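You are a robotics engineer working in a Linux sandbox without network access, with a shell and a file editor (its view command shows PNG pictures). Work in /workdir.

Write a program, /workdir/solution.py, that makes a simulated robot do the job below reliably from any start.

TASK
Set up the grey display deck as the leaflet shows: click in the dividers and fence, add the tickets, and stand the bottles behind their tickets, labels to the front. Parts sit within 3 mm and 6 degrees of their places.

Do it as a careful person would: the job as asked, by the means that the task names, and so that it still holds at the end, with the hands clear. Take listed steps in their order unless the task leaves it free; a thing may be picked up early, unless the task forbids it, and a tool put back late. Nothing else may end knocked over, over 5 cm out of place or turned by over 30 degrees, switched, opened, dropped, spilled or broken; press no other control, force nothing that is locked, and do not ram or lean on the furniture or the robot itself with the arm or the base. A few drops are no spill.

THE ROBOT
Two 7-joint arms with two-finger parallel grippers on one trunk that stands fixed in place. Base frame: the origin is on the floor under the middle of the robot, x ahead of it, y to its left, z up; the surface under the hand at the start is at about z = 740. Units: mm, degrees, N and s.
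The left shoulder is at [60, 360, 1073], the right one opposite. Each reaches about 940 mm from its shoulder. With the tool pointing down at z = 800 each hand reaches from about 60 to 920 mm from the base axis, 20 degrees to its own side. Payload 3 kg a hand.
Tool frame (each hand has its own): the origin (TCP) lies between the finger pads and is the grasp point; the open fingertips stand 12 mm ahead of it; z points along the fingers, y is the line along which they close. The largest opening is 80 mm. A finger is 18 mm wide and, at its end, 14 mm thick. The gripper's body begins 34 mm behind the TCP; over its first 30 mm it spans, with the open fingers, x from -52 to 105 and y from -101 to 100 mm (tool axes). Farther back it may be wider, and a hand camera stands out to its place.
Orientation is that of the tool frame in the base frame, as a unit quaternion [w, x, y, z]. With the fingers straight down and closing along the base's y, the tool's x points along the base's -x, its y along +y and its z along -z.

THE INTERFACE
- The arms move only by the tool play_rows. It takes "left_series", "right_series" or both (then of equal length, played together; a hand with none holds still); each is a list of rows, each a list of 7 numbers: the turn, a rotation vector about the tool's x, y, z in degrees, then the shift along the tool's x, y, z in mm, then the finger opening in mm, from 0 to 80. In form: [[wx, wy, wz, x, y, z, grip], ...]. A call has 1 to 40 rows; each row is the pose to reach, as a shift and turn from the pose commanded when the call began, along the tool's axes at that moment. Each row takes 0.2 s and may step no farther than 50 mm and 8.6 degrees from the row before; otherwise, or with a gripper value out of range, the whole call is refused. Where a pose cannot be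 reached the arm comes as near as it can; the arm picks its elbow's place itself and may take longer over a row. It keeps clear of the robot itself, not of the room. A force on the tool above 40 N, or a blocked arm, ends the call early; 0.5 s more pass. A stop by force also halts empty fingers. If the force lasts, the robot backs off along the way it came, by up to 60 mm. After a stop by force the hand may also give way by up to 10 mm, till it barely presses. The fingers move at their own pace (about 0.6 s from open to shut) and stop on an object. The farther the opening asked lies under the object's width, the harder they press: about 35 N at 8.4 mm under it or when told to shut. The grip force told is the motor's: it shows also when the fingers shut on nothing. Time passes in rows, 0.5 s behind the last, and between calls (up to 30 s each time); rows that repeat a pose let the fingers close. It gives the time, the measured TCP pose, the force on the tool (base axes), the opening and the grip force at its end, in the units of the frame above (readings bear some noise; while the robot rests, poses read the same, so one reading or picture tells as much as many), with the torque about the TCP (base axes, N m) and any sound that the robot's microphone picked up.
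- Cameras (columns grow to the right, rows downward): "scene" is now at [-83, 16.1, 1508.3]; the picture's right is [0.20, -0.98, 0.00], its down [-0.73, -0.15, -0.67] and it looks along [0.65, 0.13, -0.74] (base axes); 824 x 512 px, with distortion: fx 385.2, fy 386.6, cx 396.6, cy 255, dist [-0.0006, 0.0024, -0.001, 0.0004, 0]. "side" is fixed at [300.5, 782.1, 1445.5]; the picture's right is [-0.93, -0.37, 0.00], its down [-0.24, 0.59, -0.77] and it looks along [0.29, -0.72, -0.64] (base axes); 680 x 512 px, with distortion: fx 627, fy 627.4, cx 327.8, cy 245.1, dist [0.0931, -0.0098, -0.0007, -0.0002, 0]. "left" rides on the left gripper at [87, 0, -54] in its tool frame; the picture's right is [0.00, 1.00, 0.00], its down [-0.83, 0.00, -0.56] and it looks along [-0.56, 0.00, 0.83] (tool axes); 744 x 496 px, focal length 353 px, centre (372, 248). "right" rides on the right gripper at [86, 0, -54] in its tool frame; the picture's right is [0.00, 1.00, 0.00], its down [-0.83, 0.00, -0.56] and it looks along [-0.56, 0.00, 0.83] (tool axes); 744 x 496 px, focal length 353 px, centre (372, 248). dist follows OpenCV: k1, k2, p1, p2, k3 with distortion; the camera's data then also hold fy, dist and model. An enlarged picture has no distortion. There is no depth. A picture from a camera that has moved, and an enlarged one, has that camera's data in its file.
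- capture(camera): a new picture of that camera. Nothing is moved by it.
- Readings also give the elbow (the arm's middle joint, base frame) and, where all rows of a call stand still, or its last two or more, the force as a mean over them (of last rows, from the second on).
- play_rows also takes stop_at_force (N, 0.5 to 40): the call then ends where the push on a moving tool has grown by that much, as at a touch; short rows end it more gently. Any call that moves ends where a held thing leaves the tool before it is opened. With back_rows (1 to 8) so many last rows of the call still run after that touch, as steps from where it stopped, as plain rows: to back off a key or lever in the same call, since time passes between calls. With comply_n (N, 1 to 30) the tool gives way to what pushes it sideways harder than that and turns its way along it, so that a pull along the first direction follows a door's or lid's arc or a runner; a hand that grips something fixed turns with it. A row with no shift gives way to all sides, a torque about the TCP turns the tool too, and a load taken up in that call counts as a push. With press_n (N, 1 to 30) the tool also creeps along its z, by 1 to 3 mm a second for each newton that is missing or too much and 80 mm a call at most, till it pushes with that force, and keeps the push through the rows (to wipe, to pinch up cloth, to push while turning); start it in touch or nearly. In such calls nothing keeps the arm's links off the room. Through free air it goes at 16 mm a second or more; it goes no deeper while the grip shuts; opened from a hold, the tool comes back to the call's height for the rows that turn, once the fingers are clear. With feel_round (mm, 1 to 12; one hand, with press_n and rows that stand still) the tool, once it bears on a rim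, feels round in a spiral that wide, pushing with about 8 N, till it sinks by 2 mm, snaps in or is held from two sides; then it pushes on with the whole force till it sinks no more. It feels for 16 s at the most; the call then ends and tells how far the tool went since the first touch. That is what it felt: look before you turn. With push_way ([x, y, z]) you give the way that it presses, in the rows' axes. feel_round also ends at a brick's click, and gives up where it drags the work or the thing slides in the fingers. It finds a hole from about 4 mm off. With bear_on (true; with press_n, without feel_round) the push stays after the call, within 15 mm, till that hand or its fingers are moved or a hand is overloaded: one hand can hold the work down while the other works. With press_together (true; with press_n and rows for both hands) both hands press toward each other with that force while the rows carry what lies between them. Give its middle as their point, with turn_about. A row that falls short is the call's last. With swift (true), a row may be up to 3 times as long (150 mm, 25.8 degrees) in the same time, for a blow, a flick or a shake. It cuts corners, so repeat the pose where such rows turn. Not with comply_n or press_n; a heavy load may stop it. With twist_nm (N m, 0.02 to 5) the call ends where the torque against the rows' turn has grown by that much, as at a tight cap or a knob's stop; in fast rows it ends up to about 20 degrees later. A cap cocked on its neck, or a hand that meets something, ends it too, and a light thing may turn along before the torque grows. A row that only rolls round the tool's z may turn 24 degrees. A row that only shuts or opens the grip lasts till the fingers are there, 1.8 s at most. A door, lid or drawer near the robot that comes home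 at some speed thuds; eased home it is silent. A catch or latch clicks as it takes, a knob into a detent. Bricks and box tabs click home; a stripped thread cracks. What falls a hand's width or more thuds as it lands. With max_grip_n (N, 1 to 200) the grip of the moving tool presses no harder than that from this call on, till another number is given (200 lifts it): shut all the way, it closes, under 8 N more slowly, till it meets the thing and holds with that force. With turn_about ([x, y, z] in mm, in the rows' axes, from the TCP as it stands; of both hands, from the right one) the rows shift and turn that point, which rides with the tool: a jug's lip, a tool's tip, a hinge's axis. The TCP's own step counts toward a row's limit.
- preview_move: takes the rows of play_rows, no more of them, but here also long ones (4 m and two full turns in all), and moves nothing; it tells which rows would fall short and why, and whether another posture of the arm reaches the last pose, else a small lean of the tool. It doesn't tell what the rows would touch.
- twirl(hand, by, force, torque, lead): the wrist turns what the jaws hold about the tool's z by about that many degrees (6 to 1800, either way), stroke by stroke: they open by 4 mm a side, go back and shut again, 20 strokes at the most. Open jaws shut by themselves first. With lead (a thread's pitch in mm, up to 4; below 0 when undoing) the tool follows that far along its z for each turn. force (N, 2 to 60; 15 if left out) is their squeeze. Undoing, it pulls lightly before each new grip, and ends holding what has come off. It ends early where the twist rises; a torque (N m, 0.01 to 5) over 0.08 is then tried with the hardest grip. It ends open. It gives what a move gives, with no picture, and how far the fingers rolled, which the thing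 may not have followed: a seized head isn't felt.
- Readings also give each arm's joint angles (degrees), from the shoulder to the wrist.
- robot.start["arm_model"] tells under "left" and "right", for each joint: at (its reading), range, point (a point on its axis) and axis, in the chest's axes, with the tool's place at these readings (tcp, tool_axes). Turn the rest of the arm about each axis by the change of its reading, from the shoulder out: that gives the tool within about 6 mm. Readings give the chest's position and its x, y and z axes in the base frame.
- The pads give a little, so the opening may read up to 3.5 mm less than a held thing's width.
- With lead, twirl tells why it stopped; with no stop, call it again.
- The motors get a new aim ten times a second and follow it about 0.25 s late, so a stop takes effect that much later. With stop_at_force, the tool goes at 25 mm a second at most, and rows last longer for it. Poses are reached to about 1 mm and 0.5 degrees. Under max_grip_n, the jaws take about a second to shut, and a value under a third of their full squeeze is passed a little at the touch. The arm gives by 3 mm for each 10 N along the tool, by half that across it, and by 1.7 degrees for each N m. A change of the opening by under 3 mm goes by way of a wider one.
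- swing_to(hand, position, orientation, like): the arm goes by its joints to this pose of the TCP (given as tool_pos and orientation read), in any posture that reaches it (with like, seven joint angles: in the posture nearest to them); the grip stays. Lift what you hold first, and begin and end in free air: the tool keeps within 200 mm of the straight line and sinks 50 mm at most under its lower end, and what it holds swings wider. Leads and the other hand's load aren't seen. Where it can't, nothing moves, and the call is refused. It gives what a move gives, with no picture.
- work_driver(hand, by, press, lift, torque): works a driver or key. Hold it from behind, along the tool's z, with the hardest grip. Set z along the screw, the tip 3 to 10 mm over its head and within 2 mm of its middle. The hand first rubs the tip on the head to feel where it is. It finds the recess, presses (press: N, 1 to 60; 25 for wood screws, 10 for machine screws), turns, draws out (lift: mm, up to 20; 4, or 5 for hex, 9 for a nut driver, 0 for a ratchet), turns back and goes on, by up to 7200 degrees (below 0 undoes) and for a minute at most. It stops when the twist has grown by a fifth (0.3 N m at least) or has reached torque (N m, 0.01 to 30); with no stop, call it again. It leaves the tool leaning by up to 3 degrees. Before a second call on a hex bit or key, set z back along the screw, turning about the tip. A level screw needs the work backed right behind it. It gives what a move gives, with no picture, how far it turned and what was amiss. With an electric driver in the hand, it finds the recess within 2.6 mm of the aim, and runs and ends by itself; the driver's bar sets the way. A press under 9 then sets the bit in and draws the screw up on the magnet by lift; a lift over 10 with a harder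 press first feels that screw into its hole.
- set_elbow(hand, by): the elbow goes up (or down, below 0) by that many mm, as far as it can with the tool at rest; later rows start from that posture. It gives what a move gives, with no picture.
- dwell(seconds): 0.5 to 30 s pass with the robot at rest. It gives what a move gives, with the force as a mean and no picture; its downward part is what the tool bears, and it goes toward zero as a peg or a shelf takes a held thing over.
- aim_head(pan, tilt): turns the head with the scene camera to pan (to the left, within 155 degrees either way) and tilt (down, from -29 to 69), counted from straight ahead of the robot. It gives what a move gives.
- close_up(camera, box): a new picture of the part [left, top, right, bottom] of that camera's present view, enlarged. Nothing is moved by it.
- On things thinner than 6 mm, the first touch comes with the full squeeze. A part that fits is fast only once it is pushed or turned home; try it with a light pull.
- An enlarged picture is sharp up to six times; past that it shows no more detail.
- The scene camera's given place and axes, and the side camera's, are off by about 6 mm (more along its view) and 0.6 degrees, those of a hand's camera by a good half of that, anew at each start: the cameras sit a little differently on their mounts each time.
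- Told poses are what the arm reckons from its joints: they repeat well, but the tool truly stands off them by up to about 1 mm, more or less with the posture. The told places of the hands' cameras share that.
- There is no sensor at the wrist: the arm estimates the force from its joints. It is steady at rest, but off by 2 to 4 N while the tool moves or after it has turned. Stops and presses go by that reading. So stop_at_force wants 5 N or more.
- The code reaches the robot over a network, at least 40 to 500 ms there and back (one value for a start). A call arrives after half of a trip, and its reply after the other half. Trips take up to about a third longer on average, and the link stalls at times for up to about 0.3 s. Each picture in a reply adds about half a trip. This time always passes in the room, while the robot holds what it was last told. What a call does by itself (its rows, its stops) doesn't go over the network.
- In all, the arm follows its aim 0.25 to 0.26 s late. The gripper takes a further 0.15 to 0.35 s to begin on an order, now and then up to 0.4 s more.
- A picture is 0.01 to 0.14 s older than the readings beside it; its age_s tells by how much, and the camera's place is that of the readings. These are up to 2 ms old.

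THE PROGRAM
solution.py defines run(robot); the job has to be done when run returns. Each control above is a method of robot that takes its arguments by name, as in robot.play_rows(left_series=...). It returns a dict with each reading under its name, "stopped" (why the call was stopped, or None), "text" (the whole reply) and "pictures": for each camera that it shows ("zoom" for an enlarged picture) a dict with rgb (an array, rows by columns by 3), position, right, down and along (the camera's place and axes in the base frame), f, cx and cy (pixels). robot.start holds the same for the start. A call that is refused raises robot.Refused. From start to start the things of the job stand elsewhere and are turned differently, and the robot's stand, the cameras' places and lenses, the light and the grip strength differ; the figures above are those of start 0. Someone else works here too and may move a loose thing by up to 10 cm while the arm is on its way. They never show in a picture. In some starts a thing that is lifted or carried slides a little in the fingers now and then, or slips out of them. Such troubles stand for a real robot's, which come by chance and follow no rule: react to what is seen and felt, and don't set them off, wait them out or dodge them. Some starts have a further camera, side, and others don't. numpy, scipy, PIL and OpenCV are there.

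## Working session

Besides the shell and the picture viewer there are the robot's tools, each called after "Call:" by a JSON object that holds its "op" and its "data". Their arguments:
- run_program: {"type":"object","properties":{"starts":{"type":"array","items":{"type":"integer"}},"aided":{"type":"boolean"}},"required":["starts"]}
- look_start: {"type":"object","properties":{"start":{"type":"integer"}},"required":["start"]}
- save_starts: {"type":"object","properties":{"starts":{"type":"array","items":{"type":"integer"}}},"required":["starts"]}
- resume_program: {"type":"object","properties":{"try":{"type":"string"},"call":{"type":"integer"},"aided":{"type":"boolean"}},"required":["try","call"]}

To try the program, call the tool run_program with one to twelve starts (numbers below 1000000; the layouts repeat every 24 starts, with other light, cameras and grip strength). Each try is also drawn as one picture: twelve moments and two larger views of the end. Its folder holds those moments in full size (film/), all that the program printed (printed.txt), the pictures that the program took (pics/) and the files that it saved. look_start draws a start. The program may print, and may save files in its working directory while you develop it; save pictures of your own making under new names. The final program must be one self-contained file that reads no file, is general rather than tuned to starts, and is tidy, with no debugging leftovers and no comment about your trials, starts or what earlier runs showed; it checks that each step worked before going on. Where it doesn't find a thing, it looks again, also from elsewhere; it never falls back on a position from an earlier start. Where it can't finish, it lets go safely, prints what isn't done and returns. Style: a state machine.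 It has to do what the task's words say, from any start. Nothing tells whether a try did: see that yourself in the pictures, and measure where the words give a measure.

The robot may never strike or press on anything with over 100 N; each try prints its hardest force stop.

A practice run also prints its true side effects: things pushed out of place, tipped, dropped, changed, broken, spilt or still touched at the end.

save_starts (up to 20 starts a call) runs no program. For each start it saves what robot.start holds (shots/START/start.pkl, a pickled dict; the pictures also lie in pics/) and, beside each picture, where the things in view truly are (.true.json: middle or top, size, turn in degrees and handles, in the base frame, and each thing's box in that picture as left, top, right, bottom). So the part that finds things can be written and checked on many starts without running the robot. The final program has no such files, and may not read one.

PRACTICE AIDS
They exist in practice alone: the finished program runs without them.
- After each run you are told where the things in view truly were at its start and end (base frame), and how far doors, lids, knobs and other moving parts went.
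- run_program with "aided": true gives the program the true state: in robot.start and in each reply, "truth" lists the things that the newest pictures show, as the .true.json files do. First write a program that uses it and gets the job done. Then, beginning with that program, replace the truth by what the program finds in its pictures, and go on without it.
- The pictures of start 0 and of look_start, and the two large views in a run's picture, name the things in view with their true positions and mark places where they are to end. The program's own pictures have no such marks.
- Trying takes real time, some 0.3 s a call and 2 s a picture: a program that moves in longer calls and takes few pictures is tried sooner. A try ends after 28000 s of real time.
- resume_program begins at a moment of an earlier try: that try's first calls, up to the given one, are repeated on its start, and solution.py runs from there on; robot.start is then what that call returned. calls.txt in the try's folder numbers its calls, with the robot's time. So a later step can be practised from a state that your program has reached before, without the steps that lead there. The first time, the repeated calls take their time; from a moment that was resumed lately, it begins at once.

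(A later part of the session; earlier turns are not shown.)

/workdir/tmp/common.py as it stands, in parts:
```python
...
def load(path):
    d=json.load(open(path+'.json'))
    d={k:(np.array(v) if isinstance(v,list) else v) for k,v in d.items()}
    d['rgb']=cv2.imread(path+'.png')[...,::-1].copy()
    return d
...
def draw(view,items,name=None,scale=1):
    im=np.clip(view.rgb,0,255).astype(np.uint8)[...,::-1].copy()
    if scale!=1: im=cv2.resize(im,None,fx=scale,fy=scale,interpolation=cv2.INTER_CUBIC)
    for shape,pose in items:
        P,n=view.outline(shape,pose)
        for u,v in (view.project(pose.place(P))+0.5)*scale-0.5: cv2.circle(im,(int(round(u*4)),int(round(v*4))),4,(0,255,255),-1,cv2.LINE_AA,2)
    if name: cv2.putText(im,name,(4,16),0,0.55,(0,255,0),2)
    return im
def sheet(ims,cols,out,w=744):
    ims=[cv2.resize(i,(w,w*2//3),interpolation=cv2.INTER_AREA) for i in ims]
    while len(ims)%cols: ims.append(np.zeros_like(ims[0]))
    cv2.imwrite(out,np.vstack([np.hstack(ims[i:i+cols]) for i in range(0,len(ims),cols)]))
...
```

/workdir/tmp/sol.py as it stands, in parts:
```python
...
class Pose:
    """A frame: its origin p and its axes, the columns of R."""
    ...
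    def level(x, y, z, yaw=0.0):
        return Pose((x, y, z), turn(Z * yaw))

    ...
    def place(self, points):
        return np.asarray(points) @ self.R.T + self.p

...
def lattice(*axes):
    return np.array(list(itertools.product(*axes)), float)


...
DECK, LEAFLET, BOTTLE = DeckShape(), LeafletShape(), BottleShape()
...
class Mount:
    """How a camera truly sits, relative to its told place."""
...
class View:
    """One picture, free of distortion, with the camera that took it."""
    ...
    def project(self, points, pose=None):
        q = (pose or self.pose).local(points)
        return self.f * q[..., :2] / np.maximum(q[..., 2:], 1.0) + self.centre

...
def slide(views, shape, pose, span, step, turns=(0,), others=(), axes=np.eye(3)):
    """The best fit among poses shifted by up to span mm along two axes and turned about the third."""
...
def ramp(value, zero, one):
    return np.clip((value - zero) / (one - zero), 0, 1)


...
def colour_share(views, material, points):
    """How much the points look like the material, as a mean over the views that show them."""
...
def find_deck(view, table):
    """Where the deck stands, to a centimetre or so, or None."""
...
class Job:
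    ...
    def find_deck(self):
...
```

```bash
cd /workdir && cat src/j_job.py
```

```text
# ----------------------------------------------------------------------------
# The job
# ----------------------------------------------------------------------------

@dataclass(eq=False)
class Step:
    title: str
    stage: int       # steps of one stage may be done in any order
    kind: Kind
    place: Pose      # in the deck's frame
    thing: Thing = None
    done: bool = False


def leaflet_steps(lanes):
    seat, sides = -PlateShape.FOOT_HEIGHT, DECK.LANE * np.array([1, 0, -1])
    steps = [Step(f"the {name} divider", 0, DIVIDER_KIND, Pose.level(DECK.DIVIDER_X, side * DECK.LANE / 2, seat, 180))
             for name, side in (("left", 1), ("right", -1))]
    steps += [Step("the fence", 1, FENCE_KIND, Pose.level(DECK.FENCE_X, 0, seat, 90))]
    steps += [Step(f"the {product} ticket", 2, TICKET_KINDS[product], Pose.level(DECK.TICKET_X, y, seat, -90))
              for product, y in zip(lanes, sides)]
    for stage, row, x in ((3, "back", DECK.BACK_ROW_X), (4, "front", DECK.FRONT_ROW_X)):
        steps += [Step(f"the {row} {product} bottle", stage, BOTTLE_KINDS[product], Pose.level(x, y, 0, 180))
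                  for product, y in zip(lanes, sides)]
    return steps


class Job:
    """A state machine: each state is a method that does one thing, checks it and returns the next state."""
    TABLE_GUESS = 740.0
    PATIENCE = 14    # troubles, and moves, in a row that finish no step
    TIME = 3600.0    # s for the whole job

    def __init__(self, robot):
        self.link, self.world = Link(robot), World(self.TABLE_GUESS)
        self.arms = [Arm(self.link, self.world, side) for side in ("left", "right")]
        self.arms[0].other, self.arms[1].other = self.arms[::-1]
        self.head = Camera(self.link, "scene", robot.start["pictures"]["scene"])
        self.steps, self.step, self.move, self.views = [], None, None, []
        self.missing, self.last_seen, self.aim, self.hemmed_in = [], None, None, None
        self.troubles, self.moves, self.last_trouble, self.disturbed = 0, 0, None, False

    def run(self, state):
        while state:
            try:
                state = state()
            except (Trouble, self.link.robot.Refused, ValueError, cv2.error) as trouble:     # or a fit that broke down
                note(f"{state.__name__}: {trouble}", "" if isinstance(trouble, Trouble) else "ODD " + traceback.format_exc()[-700:])
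                self.last_trouble = trouble
                state = self.after_trouble(state)

    def after_trouble(self, state):
        self.troubles += 1
        if state == self.give_up:
            return self.report
        if self.worn_out():
            return self.give_up
        return self.recover if self.steps else self.turn_head

    def worn_out(self):
        return max(self.troubles, self.moves) > self.PATIENCE or self.link.readings["time_s"] > self.TIME

    def use(self, arm):
        for other in self.arms:
            if other is not arm:
                other.park()
        return arm

    def nearer_arm(self, point):
        return self.use(min(self.arms, key=lambda arm: np.linalg.norm(arm.chain.points[0] - point)))

    # Getting to know the table

    def find_deck(self):
        self.use(None)
        world, views = self.world, [self.head.look()]
        deck = find_deck(views[0], world.table)
        if deck is None:
            raise Trouble("the deck is not in sight")
        views += [self.head.look(deck.place(lattice((-240, 320), ys, (-18, 40)))) for ys in ((-110, 480), (-420, 130))]
        deck = slide(views, DECK, deck, 16, 2, range(-6, 7))[0]
        world.deck = refine(views, DECK, deck, (5, 5, 0, 0, 0, 2))[0]
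        world.leaflet = find_leaflet(views, world.deck)
        if world.leaflet is None:
            raise Trouble("the leaflet is not in sight")
        self.views = views[1:]
        return self.survey

    def turn_head(self):
        pan, tilt = ((5, 48), (-20, 48), (25, 48), (0, 36))[(self.troubles - 1) % 4]
        self.link("aim_head", pan=pan, tilt=tilt)
        return self.find_deck

    def survey(self):
        """Each hand looks over its side of the table; the deck in these views tells how its camera sits."""
        world, seen = self.world, {}
        for arm in sorted(self.arms, key=lambda arm: -np.linalg.norm(arm.chain.points[0] - world.deck.p)):
            self.use(arm)
            views = [arm.look_from(world.deck.place((x, y * arm.sign, 0)), distance, [-arm.sign * yaw])
                     for x, y, distance, yaw in ((0, 260, 420, -30), (30, 0, 400, -40), (70, 0, 330, 30),
                                                 (70, 0, 380, 100), (70, 0, 330, 170), (60, 240, 400, 80))]
            seen[arm] = [view for view in views if view]
        rough = calibrate(seen[arm], world.deck)
        if rough is None:
            raise Trouble("the hand camera does not show the deck well")
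        floor = self.feel_floor(arm, rough)
        decks = [calibrate(views, world.deck, floor) for views in seen.values()]
        if None in decks:
            raise Trouble("the hand camera does not show the deck well")
        world.deck, world.table = between(*decks, 0.5), floor - DECK.HEIGHT
        note("deck", world.deck.six(), decks[0].p - decks[1].p)
        self.use(None)
        view = self.head.look(corners(DECK, world.deck))
        deck, share = deck_in(view, world.deck)
        note("anchor", share)
        if share < 0.5:
            raise Trouble("the head camera does not show the deck well")
        view.mount.error = view.told.inverse() @ world.deck @ deck.inverse() @ view.pose
        self.views += [view for views in seen.values() for view in views]
        return self.read_leaflet

    def feel_floor(self, arm, deck):
        """The height of the deck's floor, which pictures tell only roughly."""
        low, high = sorted((deck.p[2], self.TABLE_GUESS + DECK.HEIGHT))
        spot = pointing_down((*deck.place((68, 0, 0))[:2], high + HandShape.TIP), deck.yaw)
        arm.opening = 0.0
        arm.travel(spot.shifted(Z * 70))
        arm.move(spot.shifted(Z * 12))
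        touched = arm.touch(24) or arm.touch(24)
        if touched:
            arm.press(max(8 + arm.idle_push, 4), 5)
        floor = arm.pose.p[2] - HandShape.TIP - 0.3
        note("floor", floor, deck.p[2], arm.idle_push, arm.reading("force"))
        arm.move(spot.shifted(Z * 70))
        if not touched or not low - 12 < floor < high + 9:
            raise Trouble("the fingers did not find the deck's floor")
        return floor

    def read_leaflet(self):
        world = self.world
        world.leaflet = find_leaflet(self.views, world.deck) or world.leaflet
        plan = plan_points(world.leaflet).reshape(-1, 3)
        lanes = read_lanes(self.head.look(np.vstack([plan - 60, plan + 60])), world.leaflet)
        if lanes is None:
            raise Trouble("the leaflet's plan cannot be read")
        self.steps = leaflet_steps(lanes)
        self.missing = [step.kind for step in self.steps]
        centre, reach = world.deck.place((60, 20, 0))[:2], (340, 520)
        patch = Patch(self.views, world.table, centre - reach, centre + reach, world.bodies())
        for thing in find_parts(patch, self.missing, world.bodies()):
            self.found(thing)
        world.map = TableMap(patch, world.loose)
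        self.views, self.troubles = [], 0
        return self.choose

    def found(self, thing):
        self.missing.remove(thing.kind)
        self.world.loose.append(thing)

    def loosen(self, thing):
        """A part that was in its place has to be put there again."""
        for step in self.steps:
            if step.thing is thing and step.done:
                step.done = False
                self.world.placed.remove(thing)
                self.world.loose.append(thing)

    def lose(self, thing):
        self.loosen(thing)
        self.world.loose.remove(thing)
        self.missing.append(thing.kind)

    def look_round(self, centre, yaws):
        """Pictures of the table round a point, from the nearer hand at these headings and from the head."""
        arm = self.nearer_arm(centre)
        out = heading(-arm.chain.inward(centre))
        views = [arm.look_from(centre, 350, [out + yaw, out + yaw + 20, out + yaw - 20]) for yaw in yaws]
        self.use(None)
        views.append(self.head.look(centre + lattice((-200, 200), (-200, 200), (0, 100))))
        return [view for view in views if view]

    def search(self, kind, views, centre, others):
        """The pose of such a part round the centre, and how well it is borne out; None if there is none."""
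        merit, share, pose = Hunt(kind, views, others, centre - (180, 180, 0), centre + (180, 180, 130)).find()
        note("  hunt", kind.name, "%.2f %.2f" % (merit, share), middle(kind.shape, pose), TRUE(Thing(kind, pose), pose))
        lowest = pose.place(kind.shape.skin)[:, 2].min()
        rests = lowest < self.world.table + 35 or overlap(kind.shape, pose, others, 5)
        least_share, least_both = {BOTTLE: (0.38, 0.23), TICKET: (0.52, 0.13)}.get(kind.shape, (0.52, 0.23))
        if rests and share > least_share and merit * share > least_both:
            return face(views, kind.shape, self.world.at_rest(kind.shape, pose), others)[0], share
        return None, 0.0

    def hunt(self, views, centre):
        """Add those of the missing parts that the views show round the centre."""
        for kind in list(self.missing):
            pose, _ = self.search(kind, views, centre, self.world.bodies())
            if pose:
                self.found(Thing(kind, pose))

    def check_parts(self, views, centre):
        """See that the parts round the centre are still where they were."""
        world = self.world
        for thing in world.loose + world.placed:
            others, slotted = world.bodies(without=thing), thing in world.placed and thing.shape is not BOTTLE
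            if np.abs(thing.pose.p - centre).max() < 170 and len(showing(views, thing.shape, thing.pose, others)) > 1:
                pose, share = settle(views, thing.shape, thing.pose, others, 3)
                if slotted and share < 0.72:
                    risen, better = fit_held(views, thing.shape, thing.pose, thing.pose @ pointing_down(Z), others)
                    pose, share = (risen, better) if better > share + 0.1 else (pose, share)
                note("  still", thing.kind.name, "%.2f" % share, (thing.pose.inverse() @ pose).six())
                if share < 0.5:
                    elsewhere, better = self.search(thing.kind, views, centre, others)
                    pose, share = (elsewhere, better) if better > share + 0.15 else (pose, share)
                if share < (0.25 if slotted else 0.4):
                    self.lose(thing)
                elif steps_between(thing.pose, pose, 4 if slotted else 2.2, 4) > 1:
                    self.loosen(thing)
                    thing.pose = pose

    def look_again(self):
        """Look round the place of a mishap, and for parts that are still missing all over the table."""
        world = self.world
        centres = list(world.deck.place(lattice((-130, 150), (0, 300, -300), [-DECK.HEIGHT])))
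        if self.last_seen is not None:
            centres.append(np.array([*self.last_seen[:2], world.table]))
            centres.sort(key=lambda centre: np.linalg.norm(centre - self.last_seen))
        for centre in centres:
            views = self.look_round(centre, np.array([-90, 0, 90]) + 25 * (self.troubles % 3 - 1))
            self.hunt(views, centre)
            known = len(world.bodies())
            self.check_parts(views, centre)
            if len(world.bodies()) < known:
                self.hunt(views, centre)
            if not self.missing:
                self.last_seen = None
                return self.choose
        self.troubles += 3
        raise Trouble(f"the {self.missing[0].name} is nowhere to be seen")

    # Moving one part

    def goal(self, step):
        return self.world.deck @ step.place

    def planners(self, step, thing):
        goals = [self.goal(step)] + [self.goal(step) @ HALF_TURN] * (step.kind is FENCE_KIND)
        return [Planner(self.world, self.arms, thing, goal) for goal in goals]

    def step_for(self, thing):
        """The first open step that such a part is for."""
        return min((step for step in self.steps if step.kind is thing.kind), key=lambda step: step.done)

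    def choices(self, steps):
        """Each of the steps with each part that it could be done with."""
        loose = self.world.loose
        return [(step, thing) for step in steps for thing in ([step.thing] if step.thing in loose else loose)
                if thing.kind is step.kind]

    def best_move(self, choices, due, strays, dragging=False):
        """The easiest move among the choices and its step, or None; parts near the deck go first."""
        options = [(move.cost - 4 * (self.world.off_deck(thing) < 40), move, step) for step, thing in choices
                   for planner in self.planners(step, thing)[:1 if dragging else 2] if strays or not planner.blocked
                   for move in [planner.shove() if dragging else planner.next_move(step in due)] if move]
        return min(options, key=lambda option: option[0])[1:] if options else None

    def make_room(self, step, thing, stray):
        """A move that takes away what is nearest to a part that cannot be taken, or to its blocked place."""
        world, blocked = self.world, not stray and all(planner.blocked for planner in self.planners(step, thing))
        crowded = self.goal(step) if blocked else thing.pose

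        def gap(other):
            tall = other.shape is BOTTLE and other.pose.lean < 45
            return thing.shape.distance(crowded.local(other.pose.place(other.shape.skin))).min() - 60 * tall
        for other in sorted(world.loose + [other for other in world.placed if other.shape is BOTTLE], key=gap):
            if other is not thing and gap(other) < 40:
                move = Planner(world, self.arms, other, self.goal(self.step_for(other)), crowded.p).next_move(False)
                if move:
                    self.loosen(other)
                    self.hemmed_in = None if blocked else thing
                    return move, None
        return None

    def choose(self):
        """The next move: clear the deck of strays, go on with the present step, or take the easiest next one."""
        world, left = self.world, [step for step in self.steps if not step.done]
        if not left and not self.disturbed:
            return self.finish
        if self.worn_out():
            return self.give_up
        if self.missing or self.last_seen is not None:
            return self.look_again
        if not left:
            return self.review
        due = [step for step in left if step.stage == left[0].stage]
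        strays = [(self.step_for(thing), thing) for thing in world.loose
                  if world.astray(thing) or thing is self.hemmed_in]
        choices, self.hemmed_in = strays or self.choices(due), None
< truncated lines 298-380 >
...move(arm.pose.shifted(Z * 30), step_mm=20))
        self.check_hold()
        return self.carry

    def check_hold(self):
        arm = self.move.arm
        if abs(arm.gap - self.move.grasp.width) > 3:
            raise Trouble(f"the {arm.held.kind.name} slipped out of the fingers")

    def look_at_deck(self, arm, thing, pose):
        """Pictures of a part at the deck from the hand and the head, in the arm's own reckoning, which is a
        little off: the deck in the hand's picture tells by how much, and so where the arm has to aim."""
        world, near = self.world, arm.look()
        others = world.bodies(without=thing)[1:] + [(thing.shape, pose)]
        deck, share = refine([near], DECK, world.deck, (2, 2, 0.7, 0.15, 0.15, 0.3), others, (3, 2, 1.2, 0.8))
        note("  deck %.2f" % share, (world.deck.inverse() @ deck).six())
        if share < 0.4:
            raise Trouble("the hand camera does not show the deck well")
        shift = deck @ world.deck.inverse()
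        far = self.head.look(corners(thing.shape, pose, 20), blockers=[(hand(arm.gap), arm.pose)])
        far.mount = Mount(far.told.inverse() @ shift @ far.pose)
        self.aim = shift @ self.move.target
        return [near, far]

    def measure_hold(self, label_needed=False):
        """See how the part sits in the fingers."""
        self.check_hold()
        arm = self.move.arm
        shape, tool, others = arm.held.shape, arm.pose, self.world.bodies(without=arm.held)
        views = self.look_at_deck(arm, arm.held, tool @ arm.hold)
        pose, share = fit_held(views, shape, tool @ arm.hold, tool, others)
        note("  kept %.2f" % share, ((tool @ arm.hold).inverse() @ pose).six(), TRUE(arm.held, self.move.target @ self.aim.inverse() @ pose))
        if share < 0.45:
            raise Trouble(f"the {arm.held.kind.name} does not sit well in the fingers")
        if shape is BOTTLE:
            turned = label_exactly(views, pose, others)
            note("  label", turned)
            if turned is None and label_needed:
                raise Trouble("the label is not to be seen")
            pose = pose @ Pose(R=turn(Z * (turned or 0)))
        arm.hold = tool.inverse() @ pose

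    def bring(self, height):
        """Put the held part so high over its aim, as exactly as the arm's readings allow."""
        arm, pose = self.move.arm, self.aim.shifted(Z * height)
        for _ in range(3):
            arm.check(arm.move(pose @ arm.hold.inverse(), step_mm=25))
            if steps_between(arm.pose @ arm.hold, pose, 0.6, 0.35) < 1:
                break

    def carry(self):
        arm, target = self.move.arm, self.move.target
        self.aim = target
        if self.move.relay:
            arm.travel(target @ arm.hold.inverse())
            return self.hand_over
        if not self.world.on_deck(target):
            arm.travel(target.shifted(Z * 26) @ arm.hold.inverse())
            return self.set_down
        return self.show if arm.held.shape in (DIVIDER, TICKET) else self.hover

    def show(self):
        """The hand's camera sees a held plate only edgewise: turn it over the deck so that the head sees its face."""
        arm, shape, head, options = self.move.arm, self.move.thing.shape, self.head.lens, []
        places = [(30, 0, 72), (60, 0, 72)] if shape is DIVIDER else [(0, -10, 52)]
        for place, yaw in itertools.product(places, (30, 45, 60, 75, -30, -45, -60, -75)):
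            pose = self.move.target @ Pose.level(*place, yaw)
            tool = pose @ arm.hold.inverse()
            shown = 1 - head.hidden(pose.place(shape.skin), [(hand(arm.gap), tool)]).mean()
            square = abs(unit(head.pose.p - pose.p) @ pose.R[:, 1])
            options.append((5 * (1 - shown) + 3 * max(0.5 - square, 0) + abs(yaw) / 100, tool))
        tool = arm.easiest(options, room=8)
        if tool is not None:
            arm.travel(tool)
            self.measure_hold()
        return self.hover

    def hover(self):
        arm = self.move.arm
        rises = {BOTTLE: [(-8, 0, 64), (0, 0, 110)], DIVIDER: [(-8, 0, 40), (0, 0, 40)]}
        rises = rises.get(arm.held.shape, [(0, 0, 26)])
        tools = [self.move.target.shifted(self.world.deck.R @ rise) @ arm.hold.inverse() for rise in rises]
        arm.travel(arm.easiest([(9 * rank, tool) for rank, tool in enumerate(tools)], room=4) or tools[-1])
        if arm.held.shape in (BOTTLE, FENCE):
            self.measure_hold(label_needed=True)
        return self.align

    def hand_over(self):
        """The other hand takes the plate by its faces; then the first one lets go and makes way."""
        giver, relay, thing = self.move.arm, self.move.relay, self.move.thing
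        thing.pose, relay.arm.opening = giver.pose @ giver.hold, relay.grasp.opening
        relay.arm.travel(thing.pose @ relay.grasp.pose @ Pose(-Z * 55))
        self.check_hold()
        view, others = relay.arm.look(), [(hand(giver.gap), giver.pose)]
        pose = slide([view], thing.shape, thing.pose, 6, 1.5, range(-9, 10, 3), others, thing.pose.R.T)[0]
        pose = refine([view], thing.shape, pose, (3, 3, 0.5, 3, 0.5, 3), others)[0]
        shares = [borne_out([view], thing.shape, guess, others) for guess in (thing.pose, pose)]
        note(" passing", np.array(shares) * 100, (thing.pose.inverse() @ pose).six(), TRUE(thing, thing.pose), TRUE(thing, pose))
        if shares[1] > max(shares[0], 0.45):
            thing.pose = pose
        if relay.arm.creep(thing.pose @ relay.grasp.pose, 9) or not relay.arm.at(thing.pose @ relay.grasp.pose):
            raise Trouble(f"the {relay.arm.side} hand did not get round the {thing.kind.name}")
        self.close_on(relay, thing.pose)
        opening, giver.held, self.move = self.move.grasp.opening, None, relay
        giver.grip(opening)
        giver.check(giver.move(giver.pose @ Pose(-Z * 60), step_mm=30))
        self.use(relay.arm)
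        self.check_hold()
        return self.carry

    def align(self):
        sunk = self.world.deck.p[2] - self.move.target.p[2]
        self.bring(sunk + 5)
        self.measure_hold()
        self.bring(sunk + 3)
        note("  aim", (self.aim.inverse() @ self.move.arm.pose @ self.move.arm.hold).six())
        return self.set_down if self.move.thing.shape is BOTTLE else self.insert

    def height_left(self):
        arm = self.move.arm
        return (arm.pose @ arm.hold).p[2] - self.aim.p[2]

    def insert(self):
        """Lower a plate's foot into its slot, feeling for the slot if it bears on the rim, and push."""
        arm, self.link.clicked = self.move.arm, False
        arm.creep(arm.pose.shifted(-Z * self.height_left()), 9, 2.5)
        note("  lowered", bool(self.link.readings["stopped"]), "%.1f" % self.height_left(), arm.reading("force"), self.link.clicked)
        if self.height_left() > 5.5 and not self.link.clicked:
            arm.press(18, 4, feel_round=3)
            note("  felt", "%.1f" % self.height_left(), self.link.readings["text"].split("first touch")[-1][:24])
        arm.press(22, 9)
        note("  pressed", "%.1f" % self.height_left(), arm.reading("force"), self.link.clicked)
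        if self.height_left() > 5.5 and not self.link.clicked:
            raise Trouble(f"the {arm.held.kind.name} did not go into its slot")
        return self.release

    def set_down(self):
        arm = self.move.arm
        if self.height_left() > 14:
            self.bring(12)
        beyond = 1 if self.world.on_deck(self.move.target) else 6
        arm.creep(arm.pose.shifted(-Z * (self.height_left() + beyond)), 8, 2.0)
        note("  set", bool(self.link.readings["stopped"]), "%.1f" % self.height_left(), arm.reading("force"))
        self.check_hold()
        return self.release

    def release(self):
        arm, thing, grasp = self.move.arm, self.move.thing, self.move.grasp
        thing.pose, arm.held = self.move.target, None
        arm.grip(grasp.opening)
        arm.check(arm.move(arm.pose @ Pose(-Z * 45), step_mm=30))
        if not self.world.on_deck(thing.pose):
            self.move = None
            if thing.pose.lean > 1:
                self.last_seen = middle(thing.shape, thing.pose)
                self.lose(thing)
            return self.choose
        if thing.shape is BOTTLE:
            return self.inspect_bottle
        return self.inspect_plate if self.link.clicked else self.push_home

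    def push_home(self):
        """Press on the plate's top edge with the shut fingers; where they stop tells whether it is down."""
        arm, shape = self.move.arm, self.move.thing.shape
        tips = Pose(self.aim.place(Z * shape.height), arm.pose.R)
        tips = tips.shifted(tips.p - tips.place(Z * HandShape.TIP) + Z * 9 * abs(tips.R[2, 0]))
        arm.opening = 0.0
        arm.check(arm.move(tips.shifted(Z * 30), tips.shifted(Z * 9), step_mm=20))
        for force in (16, 30):
            arm.press(force, 9)
            proud = arm.pose.p[2] - tips.p[2]
            note("  pushed", "%.1f" % proud, arm.reading("force"), self.link.clicked)
            if proud < 0.8 and (self.link.clicked or shape is TICKET):
                break
        arm.move(tips.shifted(Z * 45), step_mm=20)
        if not -3 < proud < 1.6:
            raise Trouble(f"the {self.move.thing.kind.name} is not down in its slot")
        return self.inspect_plate

    def inspect_plate(self):
        """See from the side that the plate sits level in its slot and faces the right way."""
        arm, thing, world = self.move.arm, self.move.thing, self.world
        others = world.bodies(without=thing)
        vantage = arm.vantage(middle(thing.shape, thing.pose), 190, world.deck.yaw + np.array([45, -45]))
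        if vantage is not None:
            arm.travel(vantage)
        views = self.look_at_deck(arm, thing, self.aim)
        pose, share = fit_held(views, thing.shape, self.aim, self.aim @ pointing_down(Z), others)
        faced, sure = face(views, thing.shape, pose, others)
        note("  inspect %.2f" % share, (self.aim.inverse() @ faced).six(), "%.1f" % sure, TRUE(thing, self.move.target @ self.aim.inverse() @ pose))
        if share < 0.45 or steps_between(self.aim, faced if sure > 0.3 else pose, 2.8, 3) > 1:
            raise Trouble(f"the {thing.kind.name} does not sit right")
        return self.tick_off

    def inspect_bottle(self):
        """See from the front that the bottle stands on its place, label to the front."""
        arm, thing, world = self.move.arm, self.move.thing, self.world
        others = world.bodies(without=thing)
        arm.check(arm.move(arm.pose.shifted(world.deck.R @ (-110, 0, 0))))
        views = self.look_at_deck(arm, thing, self.aim)
        pose = slide(views, BOTTLE, self.aim, 6, 1, others=others)[0]
        pose = refine(views, BOTTLE, pose, (3, 3, 0, 0, 0, 0), others)[0]
        pose = pose @ Pose(R=turn(Z * (label_exactly(views, pose, others) or 0)))
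        share = borne_out(views, thing.shape, pose, others)
        note("  inspect %.2f" % share, (self.aim.inverse() @ pose).six(), TRUE(thing, self.move.target @ self.aim.inverse() @ pose))
        if share < 0.45:
            raise Trouble(f"the {thing.kind.name} is not in its place")
        if steps_between(self.aim, pose, 1.2, 2.5) < 1 + 0.3 * self.move.nudges:
            return self.tick_off
        thing.pose = pose
        return self.nudge

    def nudge(self):
        """Take a bottle that stands a little off, and set it right."""
        move = self.move
        arm, tool = move.arm, move.thing.pose @ move.grasp.pose
        move.nudges += 1
        arm.check(arm.move(tool @ Pose(-Z * 45), tool @ Pose(-Z * 24), step_mm=30))
        if move.nudges > 4 or arm.creep(tool, 9):
            raise Trouble(f"the {move.thing.kind.name} cannot be set right")
        self.close_on(move, move.thing.pose)
        self.bring(2)
        return self.set_down

    def tick_off(self):
        self.world.loose.remove(self.move.thing)
        self.world.placed.append(self.move.thing)
        self.world.failed_grasps.clear()
        self.step.done, self.move, self.troubles, self.moves = True, None, 0, 0
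        return self.choose

    def review(self):
        """After a mishap near the deck, a last look at all that has been placed."""
        centre = self.world.deck.place((70, 0, -DECK.HEIGHT))
        self.check_parts(self.look_round(centre, (-60, 0, 60)), centre)
        self.disturbed = False
        return self.choose

    # Troubles, and the end

    def recover(self):
        """A part that is still held is tried again or put aside; else the hands get clear, and it is looked for."""
        move = self.move
        if move is None:
            return self.look_again
        arm, thing = move.arm, move.thing
        if move.relay and arm.held and not arm.other.parked:
            arm.other.withdraw(move.relay.grasp.opening)
            arm.other.park()
        if arm.held and abs(arm.gap - move.grasp.width) < 3:
            arm.move(arm.pose.shifted(Z * 20), step_mm=20)
            move.failures += 1
            return self.carry if move.failures < 2 else self.put_aside
        if not (arm.held and move.grasp.onward):
            self.remember_grasp()
        self.last_seen = middle(thing.shape, arm.pose @ arm.hold if arm.held else thing.pose)
        if self.world.placed and DECK.distance(self.world.deck.local(self.last_seen) * (1, 1, 0)) < 120:
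            self.disturbed = True
        self.move = None
        self.lose(thing)
        arm.withdraw(move.grasp.opening)
        return self.look_again

    def put_aside(self):
        """Set the held part down on the table, to begin anew after a look at the deck."""
        move = self.move
        planner = self.planners(self.step_for(move.thing), move.thing)[0]
        kept = [Move(0, move.thing, move.arm, move.grasp)]
        aside = planner.via(kept) or planner.via_lying(kept)
        if aside is None:
            raise Trouble(f"there is no room to put the {move.thing.kind.name} down")
        self.move, self.last_seen = aside, move.target.p if self.world.on_deck(move.target) else aside.target.p
        return self.carry

    def give_up(self):
        for arm in self.arms:
            if arm.held:
                height = self.world.obstacles().height(arm.held.shape, arm.pose @ arm.hold)
                arm.creep(arm.pose.shifted(-Z * height), 8, max(4.5, height / 38))
                arm.held = None
                arm.grip(min(arm.gap + 12, 80))
                arm.move(arm.pose @ Pose(-Z * 45), step_mm=30)
        self.use(None)
        return self.report

    def finish(self):
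        self.use(None)
        return self.report

    def report(self):
        left = [step.title for step in self.steps if not step.done] if self.steps else ["everything"]
        print(f"Not done: {', '.join(left)}. Last trouble: {self.last_trouble}." if left else "The display is set up.")


def run(robot):
    job = Job(robot)
    job.run(job.find_deck)
```

```bash
cd /workdir && ls shots/100 shots/100/pics && python3 - <<'E'
import json
t=json.load(open('/workdir/shots/100/pics/000_scene.true.json'))
print(type(t))
for x in (t if isinstance(t,list) else t.get('things',[]))[:4]: print(x)
E
ls runs/025_start68/pics | head -20; nproc; grep -n "class Camera" -A48 src/e_arm.py
```

```text
shots/100:
pics
start.pkl

shots/100/pics:
000_left.json
000_left.png
000_left.true.json
000_right.json
000_right.png
000_right.true.json
000_scene.json
000_scene.png
000_scene.true.json
000_side.json
000_side.png
000_side.true.json
<class 'dict'>
{'name': 'pine price ticket', 'centre': [523.0, 74.0, 759.0], 'size': [50.0, 12.0, 38.0], 'yaw': -61.0, 'tilt': 0, 'foot_top_z': [740.0, 778.0], 'box': [393, 272, 410, 286]}
{'name': 'small pine disinfectant bottle', 'centre': [621.0, 220.0, 762.0], 'size': [48.0, 48.0, 142.0], 'yaw': -92.0, 'tilt': 91, 'foot_top_z': [728.0, 796.0], 'box': [349, 233, 369, 270]}
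{'name': 'small pine disinfectant bottle', 'centre': [622.0, 414.0, 763.0], 'size': [48.0, 48.0, 142.0], 'yaw': -91.0, 'tilt': 91, 'foot_top_z': [732.0, 794.0], 'box': [289, 226, 315, 262]}
{'name': 'whitener price ticket', 'centre': [557.0, -51.0, 759.0], 'size': [50.0, 12.0, 38.0], 'yaw': -92.0, 'tilt': 0, 'foot_top_z': [740.0, 778.0], 'box': [434, 269, 453, 281]}
000_left.json
000_left.png
000_right.json
000_right.png
000_scene.json
000_scene.png
000_side.json
000_side.png
004_scene.json
004_scene.png
006_scene.json
006_scene.png
008_scene.json
008_scene.png
009_zoom.json
009_zoom.png
010_zoom.json
010_zoom.png
014_right.json
014_right.png
2
49:class Camera:
50-    def __init__(self, link, name, picture):
51-        self.link, self.name, self.mount = link, name, Mount()
52-        self.lens = View(picture, self.mount)
53-
54-    def look(self, points=None, eye=None, blockers=()):
55-        """A new picture, enlarged to just show these points if any are given."""
56-        if points is None:
57-            self.lens = View(self.link("capture", camera=self.name)["pictures"][self.name], self.mount, blockers)
58-            return self.lens
59-        size = self.lens.size
60-        uv = np.clip(self.lens.project(points, eye), 0, size)
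61-        half = np.clip((np.ptp(uv, axis=0) / size).max(), 1 / 5.5, 0.98) * size / 2
62-        centre = np.clip((uv.min(0) + uv.max(0)) / 2, half, size - half)
63-        box = [int(round(v)) for v in (*(centre - half), *(centre + half))]
64-        return View(self.link("close_up", camera=self.name, box=box)["pictures"]["zoom"], self.mount, blockers)
65-
66-
67-class Arm:
68-    def __init__(self, link, world, side):
69-        self.link, self.world, self.side = link, world, side
70-        self.sign = 1 if side == "left" else -1
71-        start = link.readings
72-        chest = Pose(start["chest position"], np.transpose(start["chest axes"]))
73-        self.chain = Chain(start["arm_model"][side], chest)
74-        self.camera = Camera(link, side, start["pictures"][side])
75-        self.bracket = self.pose.inverse() @ self.camera.lens.told     # the camera's told place on the tool
76-        self.opening, self.other = 80.0, None
77-        self.idle_push = 0.0                  # what the force read along the fingers just before the last touch
78-        self.held, self.hold = None, None     # the thing in the fingers, and its pose in the tool frame
79-
80-    def reading(self, name):
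81-        return np.array(self.link.readings[f"{self.side}_{name}"], float)
82-
83-    @property
84-    def pose(self):
85-        w, *xyz = self.reading("orientation")
86-        return Pose(self.reading("tool_pos"), Rotation.from_quat([*xyz, w]).as_matrix())
87-
88-    @property
89-    def joints(self):
90-        return self.reading("joint angles")
91-
92-    @property
93-    def gap(self):
94-        return float(self.reading("finger_gap"))
95-
96-    def look(self, points=None):
97-        eye = self.pose @ self.bracket @ self.camera.mount.error
```

```bash
cd /workdir && python3 - <<'E'
import json
t=json.load(open('/workdir/shots/100/pics/000_scene.true.json'))
print(t.keys())
for x in t['things']: 
    if 'deck' in x['name'] or 'leaf' in x['name']: print(x)
E
cat > tmp/t_deck2.py <<'E'
from common import *
from sol import *
import glob,sys,time
def truth(path):
    t=json.load(open(path+'.true.json'))['things']
    d=[x for x in t if 'deck' in x['name']]
    return d[0] if d else None
def new_find(view, table):
    cell, floor = 8.0, table + DECK.HEIGHT
    xs, ys = np.arange(250, 1100, cell), np.arange(-600, 600, cell)
    grid = lattice(xs, ys, [floor]).reshape(len(xs), len(ys), 3)
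    slate = cv2.blur(colour_share([view], "slate", grid), (26, 26))
    wood = cv2.blur(colour_share([view], "table", grid), (60, 60))
    merit, fits = slate * ramp(wood, 0.02, 0.15), []
    for _ in range(3):
        centre = grid.reshape(-1, 3)[merit.argmax()]
        merit[np.linalg.norm(grid - centre, axis=2) < 150] = 0
        for yaw in range(-36, 37, 4):
            guess = Pose.level(*centre, yaw) @ Pose((-0.65 * DECK.DEPTH, 0, 0))
            fits.append(slide([view], DECK, guess, 100, 5))
    fits.sort(key=lambda fit:-fit[1])
    other=next(f for f in fits if np.linalg.norm(f[0].p-fits[0][0].p)>15)
    return fits[0],other
for s in sorted(glob.glob('/workdir/shots/*'),key=lambda s:int(s.split('/')[-1]))[int(sys.argv[1])::int(sys.argv[2])]:
    p=s+'/pics/000_scene'; v=View(load(p),Mount()); d=truth(p)
    t0=time.time(); old=find_deck(v,740); t1=time.time(); (new,sc),(o,so)=new_find(v,740); t2=time.time()
    print(s[15:], d and d['centre'], d and d['yaw'], 'old',None if old is None else old.six()[[0,1,5]].round(),'new',new.six()[[0,1,5]].round(),'%.2f %.2f'%(sc,so),'%.1f %.1f'%(t1-t0,t2-t1),flush=True)
E
cd tmp && (timeout 560 python3 t_deck2.py 0 2 > d0.txt & timeout 560 python3 t_deck2.py 1 2 > d1.txt; wait); sort -n d0.txt d1.txt | cut -c1-130
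```

```text
dict_keys(['time_s', 'things'])
0 None None old [580.  56.   0.] new [577.  59.   0.] 0.63 0.45 0.8 1.4
1 None None old [580.   0.   0.] new [577.  -2.   0.] 0.65 0.41 0.9 1.5
2 None None old [628. 104.   0.] new [628. 102.   0.] 0.65 0.51 0.7 1.3
3 None None old [640. 152.   0.] new [639. 153.   0.] 0.64 0.39 0.7 1.3
4 None None old [572.  44.   0.] new [572.  46.   0.] 0.56 0.41 0.6 1.3
5 None None old [644.  92.   0.] new [644.  91.   0.] 0.66 0.43 0.7 1.3
6 None None old [632. 112.   0.] new [631. 113.   0.] 0.65 0.43 0.7 1.4
7 None None old [628. 104.   0.] new [628. 105.   0.] 0.66 0.46 0.7 1.4
8 None None old [636.  60.   0.] new [639.  57.   0.] 0.64 0.42 0.7 1.4
9 None None old [588.  44.   0.] new [588.  46.   0.] 0.70 0.46 0.7 1.4
10 None None old [629. -52.  -4.] new [631. -53.   0.] 0.54 0.40 0.7 1.3
11 None None old [588. 104.   0.] new [591. 105.   0.] 0.65 0.42 0.7 1.4
12 None None old [604.  -4.   0.] new [604.  -2.   0.] 0.74 0.47 0.8 1.3
13 None None old [636.   8.   0.] new [636.   6.   0.] 0.70 0.49 0.7 1.3
14 None None old [692.  60.   0.] new [695.  59.   0.] 0.71 0.49 0.6 1.2
15 None None old [584.  60.   0.] new [580.  57.   0.] 0.61 0.45 0.6 1.3
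16 None None old [588.  52.   0.] new [586.  51.   0.] 0.68 0.40 0.6 1.2
17 None None old [584.  96.   0.] new [585.  94.   0.] 0.70 0.47 0.7 1.3
18 None None old [584.  48.   0.] new [583.  46.   0.] 0.62 0.45 0.6 1.3
19 None None old [588. 148.   0.] new [586. 147.   0.] 0.69 0.41 0.7 1.4
20 None None old [576. 108.   0.] new [575. 110.   0.] 0.67 0.38 0.6 1.2
21 None None old [592. 100.   0.] new [588.  97.   0.] 0.65 0.46 0.6 1.3
22 None None old [584.  -4.   0.] new [583.  -2.   0.] 0.67 0.44 0.6 1.3
23 None None old [568.  40.   0.] new [567.  41.   0.] 0.60 0.42 0.6 1.3
24 None None old [580.  48.   0.] new [581.  48.   0.] 0.72 0.49 0.6 1.2
25 None None old [580.  -8.   0.] new [580.  -7.   0.] 0.62 0.45 0.6 1.3
26 None None old [632. 100.   0.] new [631. 102.   0.] 0.63 0.40 0.6 1.2
27 None None old [632. 156.   0.] new [633. 160.   0.] 0.69 0.47 0.6 1.3
100 None None old [592.  52.   0.] new [591.  49.   0.] 0.71 0.48 0.6 1.2
101 None None old [628. 116.   0.] new [628. 113.   0.] 0.64 0.54 0.7 1.3
102 None None old [636. 100.   0.] new [634. 102.   0.] 0.64 0.45 0.6 1.3
103 None None old [640.  92.   0.] new [642.  92.   0.] 0.64 0.42 0.6 1.3
104 None None old [640.  52.   0.] new [639.  54.   0.] 0.69 0.46 0.6 1.3
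105 None None old [592.  44.   0.] new [593.  46.   0.] 0.66 0.45 0.6 1.3
106 None None old [628. -68.   0.] new [625. -64.   0.] 0.66 0.48 0.6 1.3
107 None None old [572. 112.   0.] new [571. 110.   0.] 0.69 0.49 0.6 1.2
108 None None old [588.  -8.   0.] new [588.  -5.   0.] 0.69 0.46 0.6 1.3
109 None None old [636. -16.   0.] new [633. -18.   0.] 0.70 0.48 0.6 1.3
110 None None old [684.  36.   0.] new [682.  33.   0.] 0.62 0.45 0.6 1.3
111 None None old [588.  56.   0.] new [589.  56.   0.] 0.74 0.48 0.6 1.3
112 None None old [580.  44.   0.] new [583.  46.   0.] 0.67 0.39 0.6 1.2
113 None None old [568. 100.   0.] new [567. 104.   0.] 0.64 0.39 0.6 1.2
114 None None old [592.  44.   0.] new [593.  43.   0.] 0.68 0.43 0.6 1.3
115 None None old [584. 164.   0.] new [583. 168.   0.] 0.68 0.48 0.6 1.2
116 None None old [592. 112.   0.] new [593. 110.   0.] 0.66 0.46 0.6 1.3
117 None None old [584. 100.   0.] new [583.  97.   0.] 0.66 0.45 0.6 1.3
118 None None old [604.  -4.   0.] new [599.  -2.   0.] 0.71 0.47 0.6 1.3
119 None None old [600.  44.   0.] new [599.  41.   0.] 0.67 0.45 0.6 1.2
120 None None old [588.  48.   0.] new [610.  49.   0.] 0.61 0.41 0.6 1.3
121 None None old [584.   0.   0.] new [588.  -2.   0.] 0.70 0.45 0.6 1.3
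122 None None old [636. 104.   0.] new [639. 104.   0.] 0.62 0.41 0.6 1.3
123 None None old [644. 148.   0.] new [644. 152.   0.] 0.59 0.39 0.6 1.2
124 None None old [592. 120.   0.] new [591.  52.   0.] 0.64 0.44 0.6 1.3
125 None None old [640. 108.   0.] new [639. 105.   0.] 0.63 0.45 0.6 1.3
126 None None old [640.  96.   0.] new [637.  99.   0.] 0.69 0.41 0.6 1.3
127 None None old [624.  96.   0.] new [625.  94.   0.] 0.64 0.48 0.6 1.3
128 None None old [656.  52.   0.] new [653.  52.   0.] 0.66 0.44 0.6 1.2
129 None None old [564.  56.   0.] new [564.  59.   0.] 0.56 0.40 0.6 1.3
130 None None old [856.  52.   0.] new [651. -35.   0.] 0.73 0.47 0.7 1.3
131 None None old [572.  96.   0.] new [572.  94.   0.] 0.70 0.48 0.6 1.3
132 None None old [576.   4.   0.] new [577.   3.   0.] 0.68 0.46 0.6 1.3
133 None None old [644.   0.   0.] new [642.   3.   0.] 0.65 0.43 0.6 1.3
134 None None old [696.  44.   0.] new [695.  46.   0.] 0.71 0.42 0.6 1.3
135 None None old [572.  48.   0.] new [572.  51.   0.] 0.54 0.42 0.6 1.2
136 None None old [588.  48.   0.] new [583.  49.   0.] 0.65 0.45 0.6 1.3
137 None None old [576. 108.   0.] new [575. 105.   0.] 0.66 0.47 0.6 1.3
138 None None old [584.  32.   0.] new [583.  33.   0.] 0.69 0.45 0.6 1.3
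139 None None old [588. 148.   0.] new [588. 148.   0.] 0.68 0.47 0.6 1.3
140 None None old [592. 104.   0.] new [596. 104.   0.] 0.67 0.46 0.6 1.3
141 None None old [584. 108.   0.] new [584. 107.   0.] 0.69 0.45 0.6 1.3
142 None None old [580. -12.   0.] new [575. -15.   0.] 0.57 0.42 0.6 1.3
143 None None old [592.  48.   0.] new [591.  48.   0.] 0.67 0.46 0.6 1.2
144 None None old [584.  40.   0.] new [583.  38.   0.] 0.65 0.45 0.6 1.3
145 None None old [584.   4.   0.] new [583.   6.   0.] 0.67 0.43 0.6 1.3
146 None None old [620. 104.   0.] new [618. 107.   0.] 0.65 0.46 0.6 1.2
147 None None old [620. 136.   0.] new [620. 134.   0.] 0.57 0.41 0.6 1.3
148 None None old [588.  52.   0.] new [588.  54.   0.] 0.72 0.50 0.6 1.2
149 None None old [648. 100.   0.] new [644.  99.   0.] 0.70 0.49 0.7 1.3
150 None None old [636. 104.   0.] new [636. 102.   0.] 0.61 0.39 0.6 1.2
151 None None old [624.  96.   0.] new [623.  97.   0.] 0.66 0.43 0.6 1.3
152 None None old [648.  60.   0.] new [649.  59.   0.] 0.70 0.49 0.6 1.2
153 None None old [588.  48.   0.] new [587.  48.   0.] 0.65 0.43 0.6 1.3
154 None None old [632. -52.   0.] new [631. -48.   0.] 0.65 0.48 0.6 1.3
155 None None old [584. 104.   0.] new [583. 103.   0.] 0.66 0.44 0.7 1.3
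156 None None old [596.  -4.   0.] new [593.  -2.   0.] 0.60 0.41 0.6 1.2
157 None None old [652.   0.   0.] new [650.   1.   0.] 0.71 0.45 0.6 1.3
158 None None old [692.  40.   0.] new [695.  43.   0.] 0.70 0.47 0.6 1.2
159 None None old [596.  52.   0.] new [594.  54.   0.] 0.68 0.44 0.7 1.3
```

```bash
cd /workdir/tmp && cat > t_deck3.py <<'E'
from common import *
from sol import *
ims=[]
for s,poses in ((120,[(588,48),(610,49)]),(130,[(651,-35)]),(124,[(591,52)])):
    v=View(load(f'/workdir/shots/{s}/pics/000_scene'),Mount())
    for p in poses:
        P=Pose((*p,758)); P2,sc=slide([v],DECK,P,6,1.5)
        im=draw(v,[(DECK,P2)],None,4)
        u,w=(v.project(P.place((80,0,0)))*4).astype(int)
        im=im[max(w-260,0):w+260,max(u-390,0):u+390].copy(); cv2.putText(im,f'{s} {p} {sc:.2f}',(4,20),0,0.7,(0,255,0),2)
        ims.append(im)
sheet(ims,2,'/workdir/tmp/o.png')
E
python3 t_deck3.py
```

```text
(no output)
```

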